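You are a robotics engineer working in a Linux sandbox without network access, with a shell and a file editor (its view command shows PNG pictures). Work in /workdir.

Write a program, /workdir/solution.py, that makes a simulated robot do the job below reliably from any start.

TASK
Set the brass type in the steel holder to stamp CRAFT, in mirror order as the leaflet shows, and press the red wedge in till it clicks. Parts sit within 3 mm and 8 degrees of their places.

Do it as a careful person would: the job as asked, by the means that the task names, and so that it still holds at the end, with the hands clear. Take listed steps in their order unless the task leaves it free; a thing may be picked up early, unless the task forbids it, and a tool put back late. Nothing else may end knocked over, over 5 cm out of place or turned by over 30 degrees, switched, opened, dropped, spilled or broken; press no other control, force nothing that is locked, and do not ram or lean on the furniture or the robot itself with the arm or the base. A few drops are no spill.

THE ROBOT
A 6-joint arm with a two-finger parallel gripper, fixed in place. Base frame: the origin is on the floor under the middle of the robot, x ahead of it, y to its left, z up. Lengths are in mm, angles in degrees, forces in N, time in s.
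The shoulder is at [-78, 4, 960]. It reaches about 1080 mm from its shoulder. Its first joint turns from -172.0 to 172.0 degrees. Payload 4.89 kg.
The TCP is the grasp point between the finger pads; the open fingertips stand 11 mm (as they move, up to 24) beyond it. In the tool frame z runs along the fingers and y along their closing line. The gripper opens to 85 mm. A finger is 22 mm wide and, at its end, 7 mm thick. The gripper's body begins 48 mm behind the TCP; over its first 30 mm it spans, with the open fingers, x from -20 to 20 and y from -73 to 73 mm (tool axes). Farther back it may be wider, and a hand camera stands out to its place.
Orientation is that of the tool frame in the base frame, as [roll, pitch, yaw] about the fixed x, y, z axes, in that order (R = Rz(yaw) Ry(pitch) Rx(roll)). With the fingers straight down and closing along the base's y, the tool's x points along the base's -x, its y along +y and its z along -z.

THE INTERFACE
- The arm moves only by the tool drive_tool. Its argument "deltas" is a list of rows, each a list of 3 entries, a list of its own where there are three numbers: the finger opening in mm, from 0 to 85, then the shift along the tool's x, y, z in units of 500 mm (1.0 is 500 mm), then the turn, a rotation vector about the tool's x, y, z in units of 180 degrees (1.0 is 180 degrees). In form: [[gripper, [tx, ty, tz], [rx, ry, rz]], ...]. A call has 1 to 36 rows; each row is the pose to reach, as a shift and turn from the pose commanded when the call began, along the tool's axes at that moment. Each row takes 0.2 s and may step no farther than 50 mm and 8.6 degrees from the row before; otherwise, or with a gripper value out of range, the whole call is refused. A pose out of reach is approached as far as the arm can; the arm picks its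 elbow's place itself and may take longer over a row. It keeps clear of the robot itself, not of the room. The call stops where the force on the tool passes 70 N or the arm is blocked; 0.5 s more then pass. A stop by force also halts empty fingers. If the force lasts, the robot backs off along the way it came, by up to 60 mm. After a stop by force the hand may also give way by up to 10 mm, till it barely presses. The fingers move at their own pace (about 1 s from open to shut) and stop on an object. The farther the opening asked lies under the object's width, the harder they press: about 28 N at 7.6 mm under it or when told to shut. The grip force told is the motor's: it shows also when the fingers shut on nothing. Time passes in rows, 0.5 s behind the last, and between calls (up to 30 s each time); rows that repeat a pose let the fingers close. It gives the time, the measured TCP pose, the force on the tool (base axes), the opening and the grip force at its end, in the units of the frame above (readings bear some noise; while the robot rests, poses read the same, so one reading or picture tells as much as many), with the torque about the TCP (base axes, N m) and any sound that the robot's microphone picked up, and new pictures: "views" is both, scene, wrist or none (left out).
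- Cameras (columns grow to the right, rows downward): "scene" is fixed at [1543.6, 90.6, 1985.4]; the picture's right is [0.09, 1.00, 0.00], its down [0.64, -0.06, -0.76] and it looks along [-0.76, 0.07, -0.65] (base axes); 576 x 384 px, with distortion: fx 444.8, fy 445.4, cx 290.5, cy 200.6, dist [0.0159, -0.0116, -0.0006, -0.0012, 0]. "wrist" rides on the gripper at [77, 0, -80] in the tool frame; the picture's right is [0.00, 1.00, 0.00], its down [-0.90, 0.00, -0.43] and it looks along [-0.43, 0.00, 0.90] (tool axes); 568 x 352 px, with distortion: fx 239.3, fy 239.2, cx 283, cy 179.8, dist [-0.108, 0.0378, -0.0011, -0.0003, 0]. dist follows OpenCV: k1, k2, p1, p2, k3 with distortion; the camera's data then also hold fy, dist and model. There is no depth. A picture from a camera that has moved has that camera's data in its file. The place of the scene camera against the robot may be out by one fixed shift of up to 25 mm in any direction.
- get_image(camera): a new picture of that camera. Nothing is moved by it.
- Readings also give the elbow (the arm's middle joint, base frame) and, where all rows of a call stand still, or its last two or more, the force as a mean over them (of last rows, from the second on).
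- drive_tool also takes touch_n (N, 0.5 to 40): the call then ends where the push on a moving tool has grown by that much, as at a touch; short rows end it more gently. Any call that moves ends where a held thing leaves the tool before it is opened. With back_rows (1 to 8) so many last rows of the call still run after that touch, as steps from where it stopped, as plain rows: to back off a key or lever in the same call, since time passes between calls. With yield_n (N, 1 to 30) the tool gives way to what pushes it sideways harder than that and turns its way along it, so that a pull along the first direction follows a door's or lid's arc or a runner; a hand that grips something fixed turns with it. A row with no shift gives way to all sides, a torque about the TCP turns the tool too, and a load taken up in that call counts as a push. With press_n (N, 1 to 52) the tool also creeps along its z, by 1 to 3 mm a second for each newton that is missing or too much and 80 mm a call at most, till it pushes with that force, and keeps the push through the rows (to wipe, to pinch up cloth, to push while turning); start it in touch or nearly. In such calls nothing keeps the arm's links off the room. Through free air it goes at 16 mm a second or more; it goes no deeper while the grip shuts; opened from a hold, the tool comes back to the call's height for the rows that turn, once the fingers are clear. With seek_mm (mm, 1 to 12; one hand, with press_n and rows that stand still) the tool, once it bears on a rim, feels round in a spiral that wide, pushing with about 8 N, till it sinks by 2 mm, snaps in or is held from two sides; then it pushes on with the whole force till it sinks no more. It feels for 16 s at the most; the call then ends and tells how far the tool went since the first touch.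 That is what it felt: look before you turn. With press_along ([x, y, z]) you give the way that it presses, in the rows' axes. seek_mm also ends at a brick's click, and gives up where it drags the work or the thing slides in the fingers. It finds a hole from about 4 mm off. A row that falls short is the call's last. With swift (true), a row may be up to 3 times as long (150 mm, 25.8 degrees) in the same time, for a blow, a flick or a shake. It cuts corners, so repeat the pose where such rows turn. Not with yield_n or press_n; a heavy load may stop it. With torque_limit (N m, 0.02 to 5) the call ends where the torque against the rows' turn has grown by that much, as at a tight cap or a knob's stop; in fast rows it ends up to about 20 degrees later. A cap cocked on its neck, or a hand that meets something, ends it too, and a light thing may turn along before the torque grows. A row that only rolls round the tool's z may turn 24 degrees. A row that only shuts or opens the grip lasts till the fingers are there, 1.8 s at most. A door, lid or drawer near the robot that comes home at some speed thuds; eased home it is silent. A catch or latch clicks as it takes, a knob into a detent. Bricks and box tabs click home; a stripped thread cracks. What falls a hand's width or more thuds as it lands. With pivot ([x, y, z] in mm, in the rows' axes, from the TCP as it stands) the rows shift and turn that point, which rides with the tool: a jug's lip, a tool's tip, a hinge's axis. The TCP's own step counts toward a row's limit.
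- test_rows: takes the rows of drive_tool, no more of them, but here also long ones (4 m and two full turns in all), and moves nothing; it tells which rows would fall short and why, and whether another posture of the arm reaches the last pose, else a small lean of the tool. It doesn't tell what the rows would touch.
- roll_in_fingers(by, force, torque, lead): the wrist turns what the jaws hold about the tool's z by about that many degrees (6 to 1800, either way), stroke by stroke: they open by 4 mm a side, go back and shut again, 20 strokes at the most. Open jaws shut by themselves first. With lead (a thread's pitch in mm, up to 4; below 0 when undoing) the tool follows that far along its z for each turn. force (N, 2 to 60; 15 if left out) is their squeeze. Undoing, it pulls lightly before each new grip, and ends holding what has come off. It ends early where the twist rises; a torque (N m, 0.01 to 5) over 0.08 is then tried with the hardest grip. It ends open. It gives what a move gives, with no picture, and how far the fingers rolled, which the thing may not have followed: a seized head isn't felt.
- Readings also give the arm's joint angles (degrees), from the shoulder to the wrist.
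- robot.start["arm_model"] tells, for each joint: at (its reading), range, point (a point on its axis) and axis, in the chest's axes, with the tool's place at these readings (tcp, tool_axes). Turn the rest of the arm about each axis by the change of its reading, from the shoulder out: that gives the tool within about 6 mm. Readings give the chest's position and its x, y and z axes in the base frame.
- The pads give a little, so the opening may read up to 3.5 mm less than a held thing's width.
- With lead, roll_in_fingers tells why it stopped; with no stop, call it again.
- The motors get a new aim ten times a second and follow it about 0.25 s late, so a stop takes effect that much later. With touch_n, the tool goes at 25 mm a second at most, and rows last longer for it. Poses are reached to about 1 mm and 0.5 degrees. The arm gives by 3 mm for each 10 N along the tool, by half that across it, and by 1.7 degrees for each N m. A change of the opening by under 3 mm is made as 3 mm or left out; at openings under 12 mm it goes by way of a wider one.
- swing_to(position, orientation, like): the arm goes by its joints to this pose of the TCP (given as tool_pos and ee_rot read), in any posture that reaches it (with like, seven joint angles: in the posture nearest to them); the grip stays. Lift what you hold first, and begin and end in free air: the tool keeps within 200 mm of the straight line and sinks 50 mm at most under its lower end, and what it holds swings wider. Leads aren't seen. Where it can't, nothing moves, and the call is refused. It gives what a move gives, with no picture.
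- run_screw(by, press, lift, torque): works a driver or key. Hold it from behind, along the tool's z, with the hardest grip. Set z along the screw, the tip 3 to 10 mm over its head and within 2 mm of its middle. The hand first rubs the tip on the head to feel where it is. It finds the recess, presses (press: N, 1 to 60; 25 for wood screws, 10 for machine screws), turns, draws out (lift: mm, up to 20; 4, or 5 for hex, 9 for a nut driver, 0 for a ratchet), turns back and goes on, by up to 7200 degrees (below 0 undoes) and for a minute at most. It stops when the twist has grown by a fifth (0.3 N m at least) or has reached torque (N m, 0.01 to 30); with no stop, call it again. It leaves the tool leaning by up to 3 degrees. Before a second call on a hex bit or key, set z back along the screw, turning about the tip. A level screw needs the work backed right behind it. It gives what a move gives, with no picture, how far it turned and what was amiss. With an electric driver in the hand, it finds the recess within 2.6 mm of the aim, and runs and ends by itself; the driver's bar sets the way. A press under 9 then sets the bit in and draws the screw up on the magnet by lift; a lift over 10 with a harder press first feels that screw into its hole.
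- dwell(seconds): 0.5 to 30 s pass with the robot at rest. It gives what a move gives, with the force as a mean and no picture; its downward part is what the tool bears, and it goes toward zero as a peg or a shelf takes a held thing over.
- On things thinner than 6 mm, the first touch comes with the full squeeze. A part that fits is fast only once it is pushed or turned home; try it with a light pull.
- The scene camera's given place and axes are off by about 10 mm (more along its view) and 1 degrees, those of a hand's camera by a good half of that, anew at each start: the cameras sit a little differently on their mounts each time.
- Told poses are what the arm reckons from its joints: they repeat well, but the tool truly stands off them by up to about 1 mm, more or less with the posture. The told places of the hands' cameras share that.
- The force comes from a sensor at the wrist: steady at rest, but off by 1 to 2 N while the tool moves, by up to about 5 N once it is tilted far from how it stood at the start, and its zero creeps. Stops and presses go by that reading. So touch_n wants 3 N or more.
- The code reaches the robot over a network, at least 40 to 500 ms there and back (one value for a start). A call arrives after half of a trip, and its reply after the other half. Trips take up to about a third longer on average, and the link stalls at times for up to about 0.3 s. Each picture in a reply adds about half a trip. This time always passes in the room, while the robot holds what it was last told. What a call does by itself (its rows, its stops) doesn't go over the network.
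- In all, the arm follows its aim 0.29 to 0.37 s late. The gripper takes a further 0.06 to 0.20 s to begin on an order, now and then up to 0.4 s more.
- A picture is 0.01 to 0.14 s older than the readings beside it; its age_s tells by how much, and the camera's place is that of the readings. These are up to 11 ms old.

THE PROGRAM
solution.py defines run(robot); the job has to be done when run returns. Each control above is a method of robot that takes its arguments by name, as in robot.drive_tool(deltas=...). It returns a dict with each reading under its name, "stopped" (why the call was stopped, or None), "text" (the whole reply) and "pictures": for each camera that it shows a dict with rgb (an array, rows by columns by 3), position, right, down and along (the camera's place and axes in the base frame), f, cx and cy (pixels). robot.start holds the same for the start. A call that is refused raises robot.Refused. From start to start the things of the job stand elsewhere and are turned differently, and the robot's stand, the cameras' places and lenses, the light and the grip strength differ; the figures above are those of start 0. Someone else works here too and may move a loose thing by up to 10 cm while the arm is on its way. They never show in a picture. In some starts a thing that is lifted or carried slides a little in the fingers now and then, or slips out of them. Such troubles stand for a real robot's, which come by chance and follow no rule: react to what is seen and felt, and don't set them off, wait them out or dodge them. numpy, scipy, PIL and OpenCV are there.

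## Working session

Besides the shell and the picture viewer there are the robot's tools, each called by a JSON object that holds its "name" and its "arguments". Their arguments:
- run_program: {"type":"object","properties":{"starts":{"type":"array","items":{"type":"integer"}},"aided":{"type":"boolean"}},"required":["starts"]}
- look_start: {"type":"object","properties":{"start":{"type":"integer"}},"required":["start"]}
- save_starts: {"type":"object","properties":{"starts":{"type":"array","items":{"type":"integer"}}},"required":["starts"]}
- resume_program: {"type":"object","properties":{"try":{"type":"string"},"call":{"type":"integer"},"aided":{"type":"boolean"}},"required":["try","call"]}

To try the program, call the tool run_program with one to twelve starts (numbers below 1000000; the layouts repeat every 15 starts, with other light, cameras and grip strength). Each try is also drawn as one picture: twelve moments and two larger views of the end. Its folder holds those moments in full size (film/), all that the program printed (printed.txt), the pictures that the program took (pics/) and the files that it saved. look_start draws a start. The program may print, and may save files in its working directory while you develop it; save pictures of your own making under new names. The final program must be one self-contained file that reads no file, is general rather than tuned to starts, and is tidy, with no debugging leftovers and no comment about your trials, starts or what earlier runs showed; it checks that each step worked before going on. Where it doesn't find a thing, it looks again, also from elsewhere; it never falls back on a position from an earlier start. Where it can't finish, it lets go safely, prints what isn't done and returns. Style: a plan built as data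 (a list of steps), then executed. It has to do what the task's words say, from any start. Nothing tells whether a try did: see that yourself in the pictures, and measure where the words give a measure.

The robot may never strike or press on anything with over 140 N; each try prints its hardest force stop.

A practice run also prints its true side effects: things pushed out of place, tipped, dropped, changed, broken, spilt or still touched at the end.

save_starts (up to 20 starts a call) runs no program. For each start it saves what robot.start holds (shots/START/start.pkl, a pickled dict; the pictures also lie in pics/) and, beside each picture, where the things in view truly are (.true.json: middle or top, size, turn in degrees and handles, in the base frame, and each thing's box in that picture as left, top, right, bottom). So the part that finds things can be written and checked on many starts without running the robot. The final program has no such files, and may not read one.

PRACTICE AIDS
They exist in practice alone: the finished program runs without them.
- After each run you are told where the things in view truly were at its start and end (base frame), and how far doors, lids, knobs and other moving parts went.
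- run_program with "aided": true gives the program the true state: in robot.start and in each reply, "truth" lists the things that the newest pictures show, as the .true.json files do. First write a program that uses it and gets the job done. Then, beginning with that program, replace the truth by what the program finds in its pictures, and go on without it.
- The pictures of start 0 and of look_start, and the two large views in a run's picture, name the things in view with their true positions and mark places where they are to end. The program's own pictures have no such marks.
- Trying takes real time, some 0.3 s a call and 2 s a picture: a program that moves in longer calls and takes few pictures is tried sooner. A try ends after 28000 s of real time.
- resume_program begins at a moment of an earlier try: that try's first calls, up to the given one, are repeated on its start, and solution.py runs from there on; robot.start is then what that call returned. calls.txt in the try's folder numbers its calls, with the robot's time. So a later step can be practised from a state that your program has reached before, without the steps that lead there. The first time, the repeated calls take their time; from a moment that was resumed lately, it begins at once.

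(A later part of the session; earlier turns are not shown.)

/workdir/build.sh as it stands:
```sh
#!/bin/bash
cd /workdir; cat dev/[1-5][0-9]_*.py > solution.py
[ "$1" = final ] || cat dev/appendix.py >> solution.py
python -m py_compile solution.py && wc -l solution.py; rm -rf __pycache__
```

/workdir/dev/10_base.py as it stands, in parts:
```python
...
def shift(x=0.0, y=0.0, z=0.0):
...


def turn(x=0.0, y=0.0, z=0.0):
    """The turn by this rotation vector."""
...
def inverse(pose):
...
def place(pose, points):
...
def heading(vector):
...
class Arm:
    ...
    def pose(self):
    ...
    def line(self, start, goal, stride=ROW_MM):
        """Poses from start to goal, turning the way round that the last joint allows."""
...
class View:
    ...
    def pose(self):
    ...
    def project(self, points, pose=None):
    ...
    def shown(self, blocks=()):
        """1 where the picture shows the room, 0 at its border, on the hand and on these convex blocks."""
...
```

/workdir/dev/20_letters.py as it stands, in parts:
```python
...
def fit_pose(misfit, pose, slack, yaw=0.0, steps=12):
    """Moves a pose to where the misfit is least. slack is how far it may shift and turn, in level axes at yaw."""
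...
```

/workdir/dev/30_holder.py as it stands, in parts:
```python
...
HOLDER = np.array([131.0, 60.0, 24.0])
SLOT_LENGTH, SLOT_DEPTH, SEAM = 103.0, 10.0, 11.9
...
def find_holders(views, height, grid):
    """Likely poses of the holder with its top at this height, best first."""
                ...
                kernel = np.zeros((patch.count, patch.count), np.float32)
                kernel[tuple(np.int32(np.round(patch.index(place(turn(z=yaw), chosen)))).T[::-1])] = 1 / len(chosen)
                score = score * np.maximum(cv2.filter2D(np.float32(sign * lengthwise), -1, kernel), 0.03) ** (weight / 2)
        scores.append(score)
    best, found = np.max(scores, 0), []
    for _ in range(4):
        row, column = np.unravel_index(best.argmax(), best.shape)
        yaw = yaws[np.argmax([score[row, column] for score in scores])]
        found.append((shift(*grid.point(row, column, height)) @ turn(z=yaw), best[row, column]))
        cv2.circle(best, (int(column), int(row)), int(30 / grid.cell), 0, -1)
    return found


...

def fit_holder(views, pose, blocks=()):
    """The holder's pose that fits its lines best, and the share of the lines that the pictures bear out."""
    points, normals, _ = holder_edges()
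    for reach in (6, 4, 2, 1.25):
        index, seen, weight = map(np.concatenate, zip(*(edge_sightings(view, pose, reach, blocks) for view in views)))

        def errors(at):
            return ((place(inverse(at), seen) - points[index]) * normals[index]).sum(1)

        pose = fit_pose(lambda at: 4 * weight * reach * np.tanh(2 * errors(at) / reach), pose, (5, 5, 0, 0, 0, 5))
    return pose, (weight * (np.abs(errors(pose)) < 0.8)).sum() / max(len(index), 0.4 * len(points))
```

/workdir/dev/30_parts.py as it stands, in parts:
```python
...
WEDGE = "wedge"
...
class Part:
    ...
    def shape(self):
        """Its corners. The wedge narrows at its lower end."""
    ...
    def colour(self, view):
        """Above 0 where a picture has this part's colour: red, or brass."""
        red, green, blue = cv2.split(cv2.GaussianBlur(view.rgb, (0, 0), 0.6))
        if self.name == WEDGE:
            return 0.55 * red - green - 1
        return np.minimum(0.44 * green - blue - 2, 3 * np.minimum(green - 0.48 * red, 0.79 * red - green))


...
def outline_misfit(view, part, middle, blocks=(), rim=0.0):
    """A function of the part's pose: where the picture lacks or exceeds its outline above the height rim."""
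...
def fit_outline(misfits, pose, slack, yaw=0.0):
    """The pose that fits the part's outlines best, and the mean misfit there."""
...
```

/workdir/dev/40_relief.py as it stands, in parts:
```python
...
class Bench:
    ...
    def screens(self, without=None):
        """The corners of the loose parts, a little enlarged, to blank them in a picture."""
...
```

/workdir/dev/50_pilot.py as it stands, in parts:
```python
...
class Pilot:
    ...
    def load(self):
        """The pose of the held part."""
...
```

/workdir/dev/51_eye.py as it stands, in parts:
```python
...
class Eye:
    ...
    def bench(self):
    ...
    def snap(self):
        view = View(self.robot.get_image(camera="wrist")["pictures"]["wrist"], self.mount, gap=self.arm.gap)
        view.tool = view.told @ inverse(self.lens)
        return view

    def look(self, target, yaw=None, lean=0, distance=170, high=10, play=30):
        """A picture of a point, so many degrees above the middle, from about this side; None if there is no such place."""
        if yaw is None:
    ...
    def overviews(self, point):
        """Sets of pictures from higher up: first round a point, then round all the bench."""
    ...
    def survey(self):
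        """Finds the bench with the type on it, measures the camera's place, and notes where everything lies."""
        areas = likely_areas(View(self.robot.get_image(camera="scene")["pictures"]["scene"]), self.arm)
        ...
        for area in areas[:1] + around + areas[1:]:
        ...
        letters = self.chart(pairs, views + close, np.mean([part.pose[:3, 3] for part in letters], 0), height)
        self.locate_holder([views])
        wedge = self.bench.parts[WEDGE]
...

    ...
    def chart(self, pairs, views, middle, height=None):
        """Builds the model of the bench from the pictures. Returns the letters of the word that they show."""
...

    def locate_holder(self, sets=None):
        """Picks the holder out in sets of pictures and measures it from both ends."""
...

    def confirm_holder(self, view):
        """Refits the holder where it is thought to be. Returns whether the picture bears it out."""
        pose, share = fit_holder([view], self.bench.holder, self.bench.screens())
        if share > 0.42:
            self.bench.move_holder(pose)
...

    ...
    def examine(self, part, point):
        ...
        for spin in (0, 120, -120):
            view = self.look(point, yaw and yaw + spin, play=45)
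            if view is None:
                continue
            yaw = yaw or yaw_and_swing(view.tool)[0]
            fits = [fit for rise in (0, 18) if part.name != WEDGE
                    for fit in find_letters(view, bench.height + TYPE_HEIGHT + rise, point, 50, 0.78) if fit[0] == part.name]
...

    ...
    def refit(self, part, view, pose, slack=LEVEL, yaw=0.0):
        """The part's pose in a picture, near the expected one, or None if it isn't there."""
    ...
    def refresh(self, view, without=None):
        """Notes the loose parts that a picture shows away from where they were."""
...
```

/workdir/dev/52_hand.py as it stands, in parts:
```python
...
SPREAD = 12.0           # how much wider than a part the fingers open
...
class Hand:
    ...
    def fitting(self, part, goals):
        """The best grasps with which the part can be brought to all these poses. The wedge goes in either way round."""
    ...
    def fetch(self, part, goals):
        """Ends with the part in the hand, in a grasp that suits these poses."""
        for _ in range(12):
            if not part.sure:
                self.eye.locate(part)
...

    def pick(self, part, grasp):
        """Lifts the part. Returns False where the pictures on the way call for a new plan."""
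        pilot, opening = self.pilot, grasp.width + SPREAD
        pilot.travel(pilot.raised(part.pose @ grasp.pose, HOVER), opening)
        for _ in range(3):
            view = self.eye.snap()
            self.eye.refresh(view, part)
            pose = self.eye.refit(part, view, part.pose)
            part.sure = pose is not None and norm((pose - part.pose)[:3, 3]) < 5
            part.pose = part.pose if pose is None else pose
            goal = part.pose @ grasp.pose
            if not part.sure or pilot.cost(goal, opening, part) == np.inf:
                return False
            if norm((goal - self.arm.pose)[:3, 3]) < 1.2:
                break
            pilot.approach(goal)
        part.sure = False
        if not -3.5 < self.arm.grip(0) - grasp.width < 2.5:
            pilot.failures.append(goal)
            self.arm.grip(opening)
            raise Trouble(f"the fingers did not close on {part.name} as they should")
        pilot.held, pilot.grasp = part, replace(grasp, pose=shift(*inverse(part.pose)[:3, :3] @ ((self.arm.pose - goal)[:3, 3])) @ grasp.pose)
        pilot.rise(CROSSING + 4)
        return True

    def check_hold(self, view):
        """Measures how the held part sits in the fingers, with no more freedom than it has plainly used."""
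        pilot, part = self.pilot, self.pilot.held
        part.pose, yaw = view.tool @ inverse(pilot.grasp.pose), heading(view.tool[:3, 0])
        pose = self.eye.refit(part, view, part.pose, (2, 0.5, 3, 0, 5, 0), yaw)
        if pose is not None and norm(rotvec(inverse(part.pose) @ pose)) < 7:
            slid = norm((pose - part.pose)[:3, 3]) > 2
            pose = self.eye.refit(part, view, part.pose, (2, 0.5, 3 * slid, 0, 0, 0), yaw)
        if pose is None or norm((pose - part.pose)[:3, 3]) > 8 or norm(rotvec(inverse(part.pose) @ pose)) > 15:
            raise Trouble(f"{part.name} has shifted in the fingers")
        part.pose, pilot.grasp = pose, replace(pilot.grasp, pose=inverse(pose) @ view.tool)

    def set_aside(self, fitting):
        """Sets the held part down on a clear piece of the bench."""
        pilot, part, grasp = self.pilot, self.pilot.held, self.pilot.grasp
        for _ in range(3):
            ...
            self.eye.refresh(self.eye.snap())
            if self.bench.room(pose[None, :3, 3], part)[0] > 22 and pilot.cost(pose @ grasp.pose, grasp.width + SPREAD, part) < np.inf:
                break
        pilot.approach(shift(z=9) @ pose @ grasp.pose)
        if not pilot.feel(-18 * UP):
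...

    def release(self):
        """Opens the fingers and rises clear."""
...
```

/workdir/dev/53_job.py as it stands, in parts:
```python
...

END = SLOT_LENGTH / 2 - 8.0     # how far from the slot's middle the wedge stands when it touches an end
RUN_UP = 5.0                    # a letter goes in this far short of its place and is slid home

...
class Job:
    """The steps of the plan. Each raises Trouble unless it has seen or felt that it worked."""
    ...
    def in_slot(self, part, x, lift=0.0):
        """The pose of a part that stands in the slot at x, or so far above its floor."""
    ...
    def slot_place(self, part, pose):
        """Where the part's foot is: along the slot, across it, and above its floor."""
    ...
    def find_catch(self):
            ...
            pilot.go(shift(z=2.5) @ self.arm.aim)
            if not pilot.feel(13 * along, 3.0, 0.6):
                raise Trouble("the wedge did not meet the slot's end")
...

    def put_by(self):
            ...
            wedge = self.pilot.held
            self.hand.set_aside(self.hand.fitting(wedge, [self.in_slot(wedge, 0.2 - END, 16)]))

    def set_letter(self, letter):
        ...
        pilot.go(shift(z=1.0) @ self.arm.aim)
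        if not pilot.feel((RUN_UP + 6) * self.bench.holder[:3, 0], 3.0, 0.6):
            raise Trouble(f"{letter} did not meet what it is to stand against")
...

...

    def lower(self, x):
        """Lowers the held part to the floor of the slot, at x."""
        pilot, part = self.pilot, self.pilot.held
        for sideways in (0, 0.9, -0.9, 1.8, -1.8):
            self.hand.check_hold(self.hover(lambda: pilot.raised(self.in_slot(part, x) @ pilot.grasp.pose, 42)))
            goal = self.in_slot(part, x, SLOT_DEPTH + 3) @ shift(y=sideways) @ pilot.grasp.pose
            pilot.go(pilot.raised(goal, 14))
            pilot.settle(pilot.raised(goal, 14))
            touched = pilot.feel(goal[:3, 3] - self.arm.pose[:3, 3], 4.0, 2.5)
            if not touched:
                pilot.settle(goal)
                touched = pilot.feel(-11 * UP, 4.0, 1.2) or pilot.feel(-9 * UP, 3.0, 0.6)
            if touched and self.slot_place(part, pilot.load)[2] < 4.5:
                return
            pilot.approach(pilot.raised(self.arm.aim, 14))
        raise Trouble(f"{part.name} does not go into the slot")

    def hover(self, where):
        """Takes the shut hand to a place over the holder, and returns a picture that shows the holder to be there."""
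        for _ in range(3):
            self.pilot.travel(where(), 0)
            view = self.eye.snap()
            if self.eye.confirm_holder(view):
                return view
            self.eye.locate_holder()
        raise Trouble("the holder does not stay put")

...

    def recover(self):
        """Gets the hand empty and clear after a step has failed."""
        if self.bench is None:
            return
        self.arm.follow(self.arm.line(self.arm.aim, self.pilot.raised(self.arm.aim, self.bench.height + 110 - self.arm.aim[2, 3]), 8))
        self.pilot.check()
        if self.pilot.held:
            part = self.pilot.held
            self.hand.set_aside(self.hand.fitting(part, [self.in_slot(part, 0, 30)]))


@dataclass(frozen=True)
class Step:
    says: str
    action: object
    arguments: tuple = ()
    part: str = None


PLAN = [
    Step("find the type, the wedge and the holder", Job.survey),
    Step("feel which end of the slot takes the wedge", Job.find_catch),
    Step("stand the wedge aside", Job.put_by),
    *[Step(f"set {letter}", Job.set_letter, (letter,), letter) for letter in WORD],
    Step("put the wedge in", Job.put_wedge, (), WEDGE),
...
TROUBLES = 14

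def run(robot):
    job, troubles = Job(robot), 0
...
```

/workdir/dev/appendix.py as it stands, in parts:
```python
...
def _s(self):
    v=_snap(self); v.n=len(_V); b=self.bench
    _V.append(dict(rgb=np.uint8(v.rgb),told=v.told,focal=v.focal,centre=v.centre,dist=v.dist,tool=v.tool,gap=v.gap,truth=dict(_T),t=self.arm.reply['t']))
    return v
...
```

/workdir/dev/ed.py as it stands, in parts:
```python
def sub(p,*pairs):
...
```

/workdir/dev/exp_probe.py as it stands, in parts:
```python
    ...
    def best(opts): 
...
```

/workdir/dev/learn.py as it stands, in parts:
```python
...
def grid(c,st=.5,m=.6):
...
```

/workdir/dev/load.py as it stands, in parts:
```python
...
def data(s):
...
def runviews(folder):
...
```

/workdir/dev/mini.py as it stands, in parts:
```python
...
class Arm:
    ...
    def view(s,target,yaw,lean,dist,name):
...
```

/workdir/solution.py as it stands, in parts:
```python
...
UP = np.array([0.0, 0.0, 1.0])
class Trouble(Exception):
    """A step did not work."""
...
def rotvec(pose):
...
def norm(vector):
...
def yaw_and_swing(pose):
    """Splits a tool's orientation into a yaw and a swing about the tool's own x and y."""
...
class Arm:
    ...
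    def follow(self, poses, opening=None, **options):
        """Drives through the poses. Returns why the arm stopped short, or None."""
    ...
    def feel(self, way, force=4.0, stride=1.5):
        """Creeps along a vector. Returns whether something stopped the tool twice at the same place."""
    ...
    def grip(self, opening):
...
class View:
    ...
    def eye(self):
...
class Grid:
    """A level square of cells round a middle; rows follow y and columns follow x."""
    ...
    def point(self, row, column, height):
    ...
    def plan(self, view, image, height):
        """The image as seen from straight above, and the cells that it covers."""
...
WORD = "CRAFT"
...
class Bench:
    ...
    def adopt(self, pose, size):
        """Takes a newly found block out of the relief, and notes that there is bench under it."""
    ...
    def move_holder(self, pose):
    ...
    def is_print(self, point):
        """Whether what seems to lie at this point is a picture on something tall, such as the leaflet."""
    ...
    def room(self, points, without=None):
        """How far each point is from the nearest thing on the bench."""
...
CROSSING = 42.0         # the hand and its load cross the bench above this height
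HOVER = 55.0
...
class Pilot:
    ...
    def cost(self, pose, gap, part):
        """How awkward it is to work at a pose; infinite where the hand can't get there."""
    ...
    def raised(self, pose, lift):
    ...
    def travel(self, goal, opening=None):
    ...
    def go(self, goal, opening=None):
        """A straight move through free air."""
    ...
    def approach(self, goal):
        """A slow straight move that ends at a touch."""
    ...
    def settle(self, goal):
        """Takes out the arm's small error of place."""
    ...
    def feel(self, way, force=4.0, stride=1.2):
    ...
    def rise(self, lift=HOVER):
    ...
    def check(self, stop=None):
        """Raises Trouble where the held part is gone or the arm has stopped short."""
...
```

View /tmp/a.png

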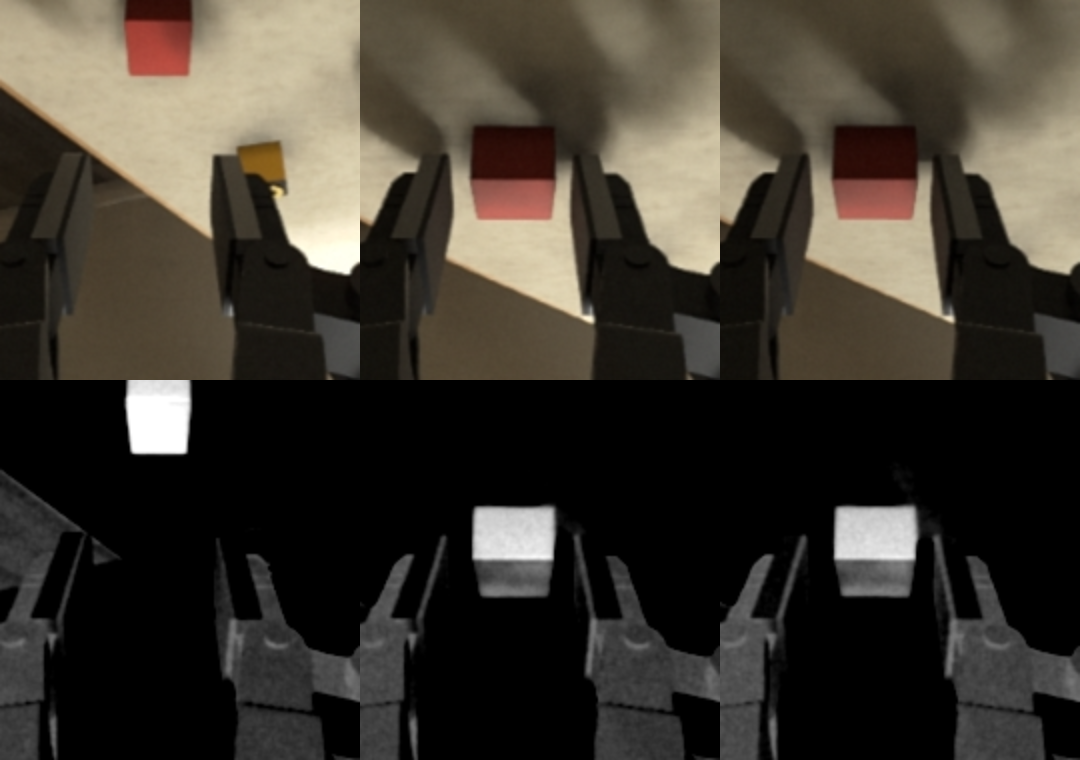

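```bash
cd /workdir && cat > dev/t_col2.py <<'EOF'
exec(open('/workdir/dev/load.py').read())
import os
W=[];B=[];O=[];L=[]
rng=np.random.default_rng(0)
def take(v,T):
    rgb=cv2.GaussianBlur(v.rgb,(0,0),0.6); sh=cv2.erode(v.shown(),np.ones((7,7)))>0.5
    yy,xx=np.mgrid[:rgb.shape[0],:rgb.shape[1]]
    t=T.get('locking wedge')
    if t is None: return
    c=np.array(t['centre']); d=(c-v.eye)@v.pose[:3,2]
    if d<50: return
    u=v.project(c); r=np.hypot(xx-u[0],yy-u[1])*d/v.focal[0]
    inside=(r<6.0)&sh
    if inside.sum()>20 and d<260:
        p=rgb[inside]
        if np.mean(p[:,0]>1.25*p[:,1])>0.9: W.append(p[rng.choice(len(p),60)])
    ring=(r>26)&(r<70)&sh
    if ring.sum()>200 and d<260: p=rgb[ring]; B.append(p[rng.choice(len(p),300)])
for s in range(15):
    if not os.path.exists(f'/workdir/data/{s}.pkl'): continue
    for n,v,T in data(s)[1]: take(v,T)
for f in sorted(glob.glob('/workdir/runs/01[3-5]*/views.pkl')):
    V,h=runviews(f.split('/')[-2])
    for k in range(min(len(V),130)): v=V[k]; take(v,v.truth)
pickle.dump((W,B),open('/tmp/col.pkl','wb'))
print(len(W),len(B))
W,B=np.concatenate(W),np.concatenate(B)
im=np.full((800,1400,3),255,np.uint8)
for P,col in ((B,(160,160,160)),(W,(0,0,255))):
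    r,g,b=P.T
    x=(r-g)/(r+8); y=(g-b)/(r+8)
    for X,Y in zip(np.int32(200+600*x),np.int32(600-600*y)):
        if 0<=X<700 and 0<=Y<800: im[Y,X]=col
    m=r-2*g+b
    for X,Y in zip(np.int32(700+2.7*g),np.int32(500-3*m)):
        if 0<=X<1400 and 0<=Y<800: im[Y,X]=col
cv2.line(im,(700,500),(1400,500),(0,0,0)); cv2.line(im,(0,600),(700,600),(0,0,0)); cv2.line(im,(200,0),(200,800),(0,0,0))
cv2.imwrite('/tmp/a.png',im)
for name,f in dict(old=lambda r,g,b:.55*r-g-1,a=lambda r,g,b:.5*r-1.15*g+.45*b-1,b=lambda r,g,b:.5*r-1.1*g+.5*b-1,c=lambda r,g,b:.5*r-1.05*g+.5*b-1,d=lambda r,g,b:.5*r-1.0*g+.4*b-1).items():
    print(name,'miss %.4f false %.4f'%(np.mean(f(*W.T)<=2),np.mean(f(*B.T)>2)))
EOF
python dev/t_col2.py
```

```text
1001 1117
old miss 0.0037 false 0.0002
a miss 0.0012 false 0.0000
b miss 0.0010 false 0.0000
c miss 0.0009 false 0.0000
d miss 0.0009 false 0.0000
```

View /tmp/a.png

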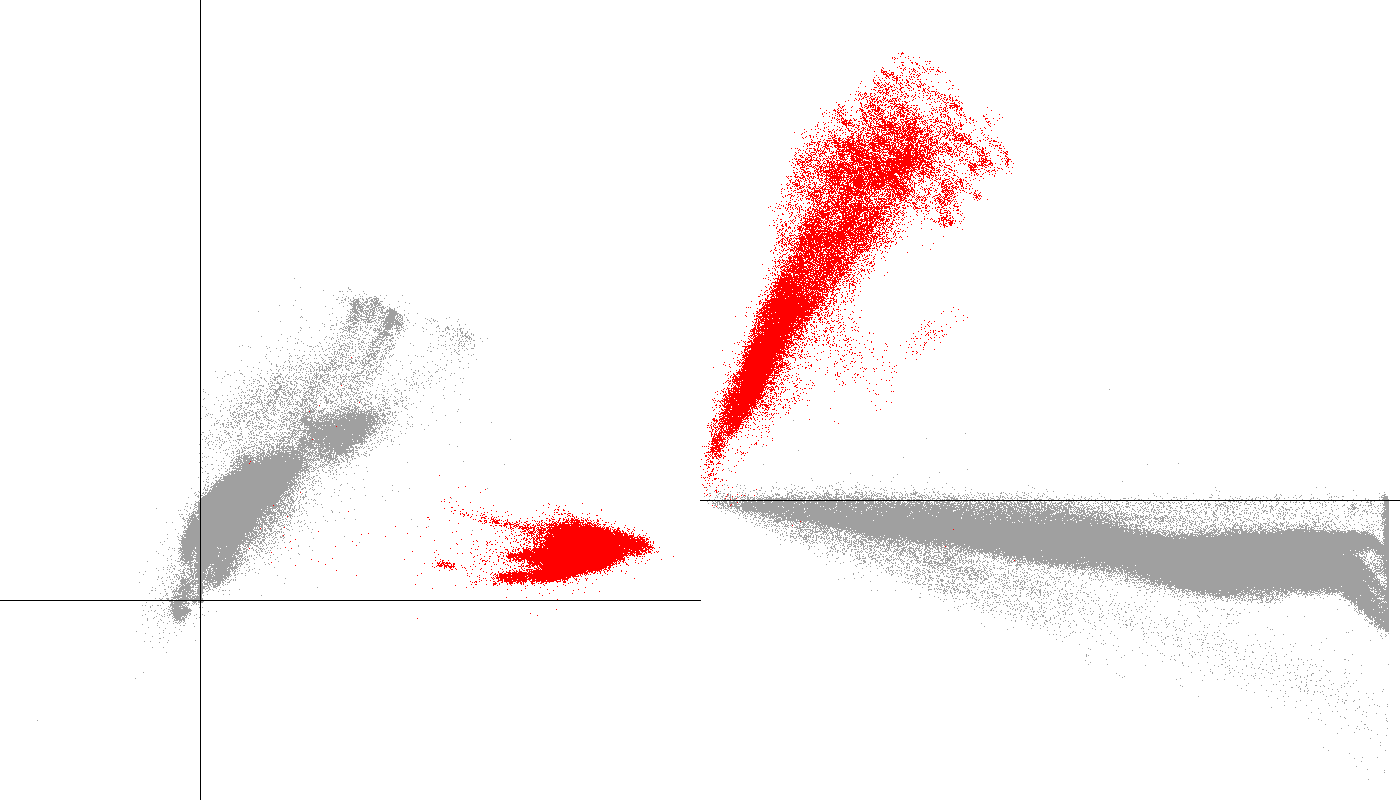

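```bash
cd /workdir && cat dev/ed.py && python - <<'EOF'
exec(open('dev/ed.py').read())
sub('dev/30_parts.py',("return 0.55 * red - green - 1","return (red + blue) / 2 - 1.05 * green - 1"))
sub('dev/30_holder.py',
 ("def fit_holder(views, pose, blocks=()):","def fit_holder(views, pose, blocks, reaches=(6, 4, 2, 1.25), slack=(5, 5, 0, 0, 0, 5)):"),
 ("    for reach in (6, 4, 2, 1.25):","    for reach in reaches:"),
 ("        pose = fit_pose(lambda at: 4 * weight * reach * np.tanh(2 * errors(at) / reach), pose, (5, 5, 0, 0, 0, 5))",
  "        pose = fit_pose(lambda at: 4 * weight * reach * np.tanh(2 * errors(at) / reach), pose, slack, heading(pose[:3, 0]))"))
sub('dev/51_eye.py',
 ("""        view.tool = view.told @ inverse(self.lens)
        return view
""","""        view.tool = view.told @ inverse(self.lens)
        if self.pilot.held:
            self.pilot.held.pose = self.pilot.load
        return view
"""),
 ('''        """Refits the holder where it is thought to be. Returns whether the picture bears it out."""
        pose, share = fit_holder([view], self.bench.holder, self.bench.screens())
''','''        """Whether a picture shows the holder in its place. Its long edges, which show best, are fitted anew."""
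        pose, share = fit_holder([view], self.bench.holder, self.bench.screens(), (3, 2, 1.25), (0, 2, 0, 0, 0, 2))
'''))
EOF
cat > dev/t_inh2.py <<'EOF'
exec(open('/workdir/dev/load.py').read())
import re
for f in sys.argv[1:]:
    V,h=runviews(f); seen=set()
    for l in open(f'/workdir/runs/{f}/dev.log'):
        m=re.search(r'refit wedge v(\d+) hand',l)
        if not m or int(m[1]) in seen or int(m[1])>=len(V): continue
        k=int(m[1]); seen.add(k); v=V[k]; t=v.truth['locking wedge']; w=Part(WEDGE)
        pose=shift(*t['centre'])@turn(z=heading(v.tool[:3,0]))
        out=[]
        for d in ((0,0,0),(3,0,0),(0,0,-3)):
            p,q=fit_outline([outline_misfit(v,w,pose[:3,3])],pose@shift(*d),(2,.5,3,0,0,0),heading(v.tool[:3,0]))
            out.append('%s q%.3f'%((inverse(pose)@p)[:3,3].round(1),q))
        print(f,k,*out)
EOF
python dev/t_inh2.py 015_start11 015_start1 015_start5 015_start7 | head -40
```

```text
def sub(p,*pairs):
    s=open('/workdir/dev/'+p).read()
    for a,b in pairs:
        if isinstance(a,tuple): i=s.index(a[0]); j=s.index(a[1],i) if a[1] else len(s); s=s[:i]+b+s[j:]
        else:
            assert a in s,(p,a); s=s.replace(a,b)
    open('/workdir/dev/'+p,'w').write(s)
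015_start11 46 [-4.6 -0.2 -5.7] q0.077 [-5.7 -0.1 -7.7] q0.083 [-5.9 -0.1 -7.9] q0.082
015_start11 47 [-4.  -0.4 -5.2] q0.051 [-3.9 -0.4 -5.1] q0.051 [-5.  -0.4 -7. ] q0.059
015_start11 58 [-4.3 -0.8 -5.9] q0.065 [-5.3 -0.8 -7.5] q0.064 [-5.4 -0.8 -7.6] q0.064
015_start11 59 [-4.  -0.6 -4.4] q0.041 [-4.6 -0.7 -5.4] q0.040 [-4.7 -0.7 -5.5] q0.040
015_start11 70 [-3.6 -0.4 -3.9] q0.033 [-3.5 -0.4 -3.8] q0.034 [-4.4 -0.4 -5.1] q0.036
015_start11 71 [-2.4 -0.5 -4.4] q0.066 [-3.4 -0.5 -6. ] q0.061 [-3.5 -0.5 -6.2] q0.061
015_start11 83 [-3.9 -0.7 -3.9] q0.071 [-3.9 -0.7 -3.9] q0.070 [-4.1 -0.8 -4.1] q0.070
015_start11 84 [-4.1 -0.  -4. ] q0.052 [-4.  -0.1 -3.9] q0.052 [-4.1 -0.  -4. ] q0.051
015_start11 95 [-4.1 -0.3 -5.5] q0.078 [-4.  -0.3 -5.4] q0.078 [-4.1 -0.3 -5.5] q0.078
015_start1 64 [-3.6 -1.4 -5.2] q0.127 [-3.6 -1.1 -5.2] q0.129 [-6.1 -0.3 -8.7] q0.134
015_start1 75 [ 0.3 -2.  -1.1] q0.198 [ 0.5 -2.  -0.9] q0.198 [-2.3  0.2 -5. ] q0.222
015_start1 86 [-1.  -1.8 -2.4] q0.196 [-0.8 -1.8 -2.2] q0.196 [-1.  -1.8 -2.3] q0.196
015_start1 87 [-2.2 -1.2 -4. ] q0.246 [-2.5 -1.  -4.4] q0.247 [-4.5 -0.4 -7.2] q0.250
015_start1 98 [ 1.5 -1.1  0.7] q0.106 [ 1.6 -1.2  0.8] q0.106 [ 1.3 -1.1  0.4] q0.106
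015_start1 109 [-4.8 -0.4 -7.7] q0.198 [-4.7 -0.4 -7.6] q0.198 [-4.9 -0.4 -7.8] q0.198
015_start1 120 [-5.3 -0.2 -6.9] q0.154 [-5.2 -0.2 -6.8] q0.154 [-5.4 -0.2 -7. ] q0.154
015_start5 36 [-2.9 -0.3 -3.6] q0.042 [-4.7 -0.3 -7.4] q0.046 [-4.8 -0.3 -7.5] q0.046
015_start5 37 [-1.   0.2 -1.4] q0.011 [-0.9  0.2 -1.3] q0.011 [-1.   0.2 -1.5] q0.011
015_start5 76 [-1.8 -0.6 -2.1] q0.027 [-1.8 -0.6 -2. ] q0.027 [-1.9 -0.6 -2.2] q0.027
015_start5 77 [-2.3 -0.  -2.6] q0.024 [-1.5 -0.  -1.9] q0.025 [-2.4 -0.  -2.7] q0.024
015_start5 78 [-2.9 -0.5 -3.2] q0.033 [-2.8 -0.5 -3.1] q0.033 [-2.9 -0.5 -3.3] q0.033
015_start5 79 [-2.6  0.5 -2.8] q0.036 [-2.5  0.5 -2.7] q0.036 [-2.6  0.5 -2.8] q0.036
015_start5 80 [-2.4  0.  -2.7] q0.026 [-2.3  0.  -2.6] q0.026 [-2.4  0.  -2.7] q0.026
015_start5 91 [-1.9  0.2 -2.1] q0.004 [-1.9  0.2 -2. ] q0.004 [-2.   0.2 -2.2] q0.004
015_start7 36 [-1.5  0.2 -2.4] q0.004 [-1.2  0.1 -2. ] q0.004 [-1.5  0.2 -2.3] q0.004
015_start7 37 [-0.5  0.3 -1.5] q0.004 [-0.3  0.3 -1.4] q0.004 [-0.7  0.3 -1.8] q0.004
015_start7 78 [ 0.1  0.1 -0.7] q0.008 [ 0.2  0.1 -0.6] q0.008 [-0.   0.1 -0.8] q0.008
015_start7 79 [-0.3 -0.2 -0.9] q0.007 [-0.2 -0.2 -0.8] q0.007 [-0.3 -0.2 -0.9] q0.007Traceback (most recent call last):
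  File "<stdin>", line 2, in <module>
  File "<string>", line 2, in sub
FileNotFoundError: [Errno 2] No such file or directory: '/workdir/dev/dev/30_parts.py'
```

```bash
cd /workdir && python - <<'EOF'
exec(open('dev/ed.py').read())
sub('30_parts.py',("return 0.55 * red - green - 1","return (red + blue) / 2 - 1.05 * green - 1"))
sub('30_holder.py',
 ("def fit_holder(views, pose, blocks=()):","def fit_holder(views, pose, blocks, reaches=(6, 4, 2, 1.25), slack=(5, 5, 0, 0, 0, 5)):"),
 ("    for reach in (6, 4, 2, 1.25):","    for reach in reaches:"),
 ("        pose = fit_pose(lambda at: 4 * weight * reach * np.tanh(2 * errors(at) / reach), pose, (5, 5, 0, 0, 0, 5))",
  "        pose = fit_pose(lambda at: 4 * weight * reach * np.tanh(2 * errors(at) / reach), pose, slack, heading(pose[:3, 0]))"))
sub('51_eye.py',
 ("""        view.tool = view.told @ inverse(self.lens)
        return view
""","""        view.tool = view.told @ inverse(self.lens)
        if self.pilot.held:
            self.pilot.held.pose = self.pilot.load
        return view
"""),
 ('''        """Refits the holder where it is thought to be. Returns whether the picture bears it out."""
        pose, share = fit_holder([view], self.bench.holder, self.bench.screens())
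''','''        """Whether a picture shows the holder in its place. Its long edges, which show best, are fitted anew."""
        pose, share = fit_holder([view], self.bench.holder, self.bench.screens(), (3, 2, 1.25), (0, 2, 0, 0, 0, 2))
'''))
EOF
python dev/t_inh2.py 015_start11 015_start1 015_start5 015_start7 | head -40
```

```text
015_start11 46 [-1.8  0.1 -1.4] q0.004 [-2.1  0.1 -2. ] q0.005 [-2.2  0.1 -2.1] q0.005
015_start11 47 [-2.3 -0.1 -2.7] q0.002 [-2.2 -0.1 -2.6] q0.002 [-2.3 -0.1 -2.7] q0.002
015_start11 58 [-2.  -0.5 -2.4] q0.002 [-1.9 -0.5 -2.4] q0.002 [-2.  -0.5 -2.5] q0.002
015_start11 59 [-2.7 -0.3 -2.8] q0.001 [-2.7 -0.3 -2.8] q0.001 [-2.8 -0.3 -2.9] q0.001
015_start11 70 [-2.  -0.1 -1.6] q0.003 [-1.9 -0.1 -1.5] q0.003 [-2.  -0.1 -1.6] q0.003
015_start11 71 [-1.3 -0.3 -2.2] q0.004 [-1.3 -0.3 -2.2] q0.004 [-1.4 -0.3 -2.2] q0.004
015_start11 83 [-2.3 -0.3 -1.6] q0.003 [-2.2 -0.3 -1.5] q0.003 [-2.3 -0.3 -1.6] q0.003
015_start11 84 [-3.4  0.4 -3.2] q0.002 [-3.3  0.4 -3.1] q0.002 [-3.4  0.4 -3.2] q0.002
015_start11 95 [-2.6  0.1 -3.1] q0.002 [-2.6  0.1 -3. ] q0.002 [-2.7  0.1 -3.1] q0.002
015_start1 64 [-0.  -0.6 -0.7] q0.004 [ 0.1 -0.6 -0.6] q0.004 [-0.1 -0.5 -0.8] q0.004
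015_start1 75 [ 1.  -0.7  0.6] q0.007 [ 1.2 -0.7  0.7] q0.007 [ 1.  -0.7  0.5] q0.007
015_start1 86 [ 0.2 -0.5 -0.6] q0.006 [ 0.3 -0.5 -0.4] q0.006 [ 0.1 -0.5 -0.6] q0.006
015_start1 87 [-0.6 -0.4 -1.5] q0.003 [-0.4 -0.4 -1.3] q0.003 [-0.7 -0.4 -1.8] q0.003
015_start1 98 [ 1.1 -0.   0.6] q0.007 [ 1.2 -0.   0.8] q0.007 [ 1.  -0.   0.6] q0.007
015_start1 109 [-0.7 -0.3 -2.1] q0.003 [-0.6 -0.3 -2. ] q0.003 [-0.8 -0.3 -2.2] q0.003
015_start1 120 [-1.8 -0.5 -2.1] q0.003 [-1.7 -0.5 -2. ] q0.003 [-1.9 -0.5 -2.2] q0.003
015_start5 36 [-2.2 -0.3 -2.2] q0.001 [-2.1 -0.3 -2.1] q0.001 [-2.2 -0.3 -2.2] q0.001
015_start5 37 [-1.   0.2 -1.3] q0.002 [-0.9  0.2 -1.3] q0.002 [-1.   0.3 -1.4] q0.002
015_start5 76 [-1.7 -0.6 -1.8] q0.002 [-1.5 -0.6 -1.7] q0.002 [-1.8 -0.6 -1.9] q0.002
015_start5 77 [-2.1  0.  -2.2] q0.002 [-2.   0.  -2.1] q0.002 [-2.2  0.  -2.2] q0.002
015_start5 78 [-2.7 -0.5 -2.8] q0.002 [-2.6 -0.5 -2.7] q0.002 [-2.7 -0.5 -2.8] q0.002
015_start5 79 [-2.5  0.5 -2.4] q0.002 [-2.3  0.5 -2.3] q0.002 [-2.5  0.5 -2.4] q0.002
015_start5 80 [-2.3  0.  -2.3] q0.002 [-2.2  0.  -2.2] q0.002 [-2.3  0.  -2.4] q0.002
015_start5 91 [-2.1  0.2 -2.3] q0.003 [-2.   0.2 -2.2] q0.003 [-2.1  0.2 -2.3] q0.003
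015_start7 36 [-1.   0.1 -1.9] q0.004 [-0.9  0.1 -1.8] q0.004 [-1.1  0.1 -1.9] q0.004
015_start7 37 [ 0.3  0.4 -0.6] q0.004 [ 0.4  0.4 -0.5] q0.004 [ 0.3  0.4 -0.7] q0.004
015_start7 78 [ 0.3  0.2 -0.6] q0.006 [ 0.4  0.2 -0.5] q0.006 [ 0.2  0.2 -0.7] q0.006
015_start7 79 [ 0.  -0.2 -0.6] q0.006 [ 0.1 -0.2 -0.5] q0.006 [-0.  -0.2 -0.7] q0.006
```

```bash
cd /workdir && python - <<'EOF'
exec(open('dev/ed.py').read())
sub('52_hand.py',
 (('    def pick(self, part, grasp):','    def set_aside('),'''    def pick(self, part, grasp):
        """Lifts the part. Returns False where the pictures on the way call for a new plan."""
        pilot, opening = self.pilot, grasp.width + SPREAD
        goal = part.pose @ grasp.pose
        pilot.travel(pilot.raised(goal, HOVER), opening)
        for _ in range(3):
            view = self.eye.snap()
            self.eye.refresh(view, part)
            pose = self.eye.refit(part, view, part.pose)
            if pose is None or norm((pose - part.pose)[:3, 3]) > 5:
                pilot.failures.append(goal)
                part.sure = False
                return False
            part.pose, goal = pose, pose @ grasp.pose
            if pilot.cost(goal, opening, part) == np.inf:
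                return False
            if norm((goal - self.arm.pose)[:3, 3]) < 1.2:
                break
            pilot.approach(goal)
        part.sure = False
        if not -3.5 < self.arm.grip(0) - grasp.width < 2.5:
            pilot.failures.append(goal)
            self.arm.grip(opening)
            raise Trouble(f"the fingers did not close on {part.name} as they should")
        miss = shift(*(self.arm.pose - goal)[:3, 3])
        pilot.held, pilot.grasp = part, replace(grasp, pose=inverse(part.pose) @ miss @ goal)
        pilot.rise(CROSSING + 4)
        return True

    def check_hold(self, view):
        """Measures how the held part sits in the fingers, with no more freedom than it has plainly used."""
        pilot, part, yaw = self.pilot, self.pilot.held, heading(view.tool[:3, 0])
        pose = self.eye.refit(part, view, part.pose, (2, 0.5, 3, 0, 5, 0), yaw)
        if pose is not None and norm(rotvec(inverse(part.pose) @ pose)) < 7:
            way, sight = (pose - part.pose)[:3, 3], part.pose[:3, 3] - view.eye
            slid = norm(way) > 3.5 or abs(np.cross(way, sight) @ view.tool[:3, 1]) > norm(sight)
            pose = self.eye.refit(part, view, part.pose, (2, 0.5, 3 * slid, 0, 0, 0), yaw)
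        if pose is None or norm((pose - part.pose)[:3, 3]) > 9 or norm(rotvec(inverse(part.pose) @ pose)) > 15:
            raise Trouble(f"{part.name} has shifted in the fingers")
        part.pose, pilot.grasp = pose, replace(pilot.grasp, pose=inverse(pose) @ view.tool)

'''),
 ("        for _ in range(12):\n            if not part.sure:","        for _ in range(8):\n            if not part.sure:"),
 ("""            if self.bench.room(pose[None, :3, 3], part)[0] > 22 and pilot.cost(pose @ grasp.pose, grasp.width + SPREAD, part) < np.inf:
                break
""","""            clear = self.bench.room(pose[None, :3, 3], part)[0] > 22
            if clear and pilot.cost(pose @ grasp.pose, grasp.width + SPREAD, part) < np.inf:
                break
"""))
sub('53_job.py',
 ("END = SLOT_LENGTH / 2 - 8.0     # how far from the slot's middle the wedge stands when it touches an end\n",
  "END = SLOT_LENGTH / 2 - 8.2     # how far from the slot's middle the wedge stands at an end\n"),
 ("0.2 - END","-END"),
 ("pilot.feel(13 * along, 3.0, 0.6)","pilot.feel(16 * along, 3.0, 0.6)"),
 ("pilot.feel((RUN_UP + 6) *","pilot.feel((RUN_UP + 8) *"),
 (('    def lower(self, x):','    def hover('),'''    def lower(self, x):
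        """Lowers the held part to the floor of the slot, at x; where it lands on something, a little beside."""
        pilot, part = self.pilot, self.pilot.held
        misses = [(0, 0.9), (0, -0.9), (2, 0), (0, 1.8), (0, -1.8)]
        miss = (0, 0)
        for _ in range(6):
            self.hand.check_hold(self.hover(lambda: pilot.raised(self.in_slot(part, x) @ pilot.grasp.pose, 42)))
            goal = self.in_slot(part, x, SLOT_DEPTH + 3) @ shift(*miss) @ pilot.grasp.pose
            pilot.go(pilot.raised(goal, 14))
            pilot.settle(pilot.raised(goal, 14))
            touched = pilot.feel(goal[:3, 3] - self.arm.pose[:3, 3], 4.0, 2.5)
            if not touched:
                pilot.settle(goal)
                touched = pilot.feel(-11 * UP, 4.0, 1.2) or pilot.feel(-9 * UP, 3.0, 0.6)
            height = self.slot_place(part, pilot.load)[2]
            if touched and height < 4.5:
                return
            pilot.approach(pilot.raised(self.arm.aim, 14))
            if height > SLOT_DEPTH + 5:
                miss = (miss[0] - 2, miss[1])
            elif misses:
                miss = misses.pop(0)
        raise Trouble(f"{part.name} does not go into the slot")

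'''),
 (('    def recover(self):','@dataclass(frozen=True)'),'''    def recover(self):
        """After a step has failed: gets the hand empty and clear, and measures the holder anew."""
        if self.bench is None or self.bench.holder is None:
            return
        self.withdraw()
        self.put_by()
        self.eye.locate_holder()

    def withdraw(self):
        lift = self.bench.height + 110 - self.arm.aim[2, 3]
        self.arm.follow(self.arm.line(self.arm.aim, self.pilot.raised(self.arm.aim, lift), 8))
        self.pilot.check()

    def let_go(self):
        """Where the job is given up: sets down what is still held, right where it is."""
        if self.pilot.held:
            self.pilot.feel((self.bench.height - self.arm.aim[2, 3]) * UP, 4.0, 2.5)
            self.hand.release()
        if self.bench:
            self.withdraw()


'''),
 ('''        if self.pilot.held:
            wedge = self.pilot.held
            self.hand.set_aside(self.hand.fitting(wedge, [self.in_slot(wedge, -END, 16)]))
''','''        if part := self.pilot.held:
            self.hand.set_aside(self.hand.fitting(part, [self.in_slot(part, 0, 30)]))
'''),
 (('def run(robot):',None),'''def attempt(robot, says, action, *arguments):
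    """Runs an action. Returns whether it worked, and says why not."""
    try:
        action(*arguments)
    except (Trouble, robot.Refused) as trouble:
        print(f"Could not {says}: {trouble}.")
        return False
    return True


def run(robot):
    job, troubles = Job(robot), 0
    while troubles < TROUBLES and (steps := [step for step in PLAN if step not in job.done]):
        if attempt(robot, steps[0].says, steps[0].action, job, *steps[0].arguments):
            job.done.add(steps[0])
        else:
            troubles += 1
            any(attempt(robot, "free the hand", job.recover) for _ in range(3))
    undone = [step.says for step in PLAN if step not in job.done]
    if undone:
        attempt(robot, "let go", job.let_go)
    print("Not done: " + "; ".join(undone) + "." if undone else f"{WORD} is set and the wedge has clicked.")
'''))
sub('51_eye.py',
 (('    def locate_holder(self, sets=None):','    def confirm_holder('),'''    def locate_holder(self, views=()):
        """Measures the holder where it was, else wherever these or wider pictures show something like it."""
        bench, old = self.bench, self.bench.holder
        if old is not None and self.measure_holder(old):
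            return
        for views in itertools.chain([views], self.overviews(bench.middle if old is None else old[:3, 3])):
            for pose in find_holders(views, bench.height + HOLDER[2], Grid(bench.middle, 400, 2.0)) if views else []:
                backwards = old is not None and pose[:3, 0] @ old[:3, 0] < 0
                if not bench.is_print(pose[:3, 3]) and self.measure_holder(pose @ turn(z=180 * backwards)):
                    return
        raise Trouble("the holder is not to be seen")

    def measure_holder(self, pose):
        """Looks at the holder near this pose from both ends and notes its place. Returns whether it is there."""
        views = [self.look(pose[:3, 3], heading(pose[:3, 0]) + end, 0, 175, 12) for end in (0, 180)]
        views = [view for view in views if view] or [self.look(pose[:3, 3])]
        if views[0] is None:
            return False
        pose, share = fit_holder(views, pose, self.bench.screens())
        if share > 0.5:
            self.bench.move_holder(pose)
            self.bench.adopt(pose @ shift(z=-HOLDER[2] / 2), HOLDER)
            self.bench.chart()
        return share > 0.5

'''),
 ("self.locate_holder([views])","self.locate_holder(views)"),
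 ("""            view = self.look(point, yaw and yaw + spin, play=45)
            if view is None:
                continue
            yaw = yaw or yaw_and_swing(view.tool)[0]
""","""            view = self.look(point) if yaw is None else self.look(point, yaw + spin, play=45)
            if view is None:
                continue
            if yaw is None:
                yaw = yaw_and_swing(view.tool)[0]
"""))
sub('30_holder.py',
 ("found.append((shift(*grid.point(row, column, height)) @ turn(z=yaw), best[row, column]))","found.append(shift(*grid.point(row, column, height)) @ turn(z=yaw))"))
sub('appendix.py',
 ("    _V.append(dict(","    _V.append(None if len(_V)>260 else dict("))
EOF
./build.sh && python -c "import ast;ast.parse(open('solution.py').read())"
```

```text
1824 solution.py
```

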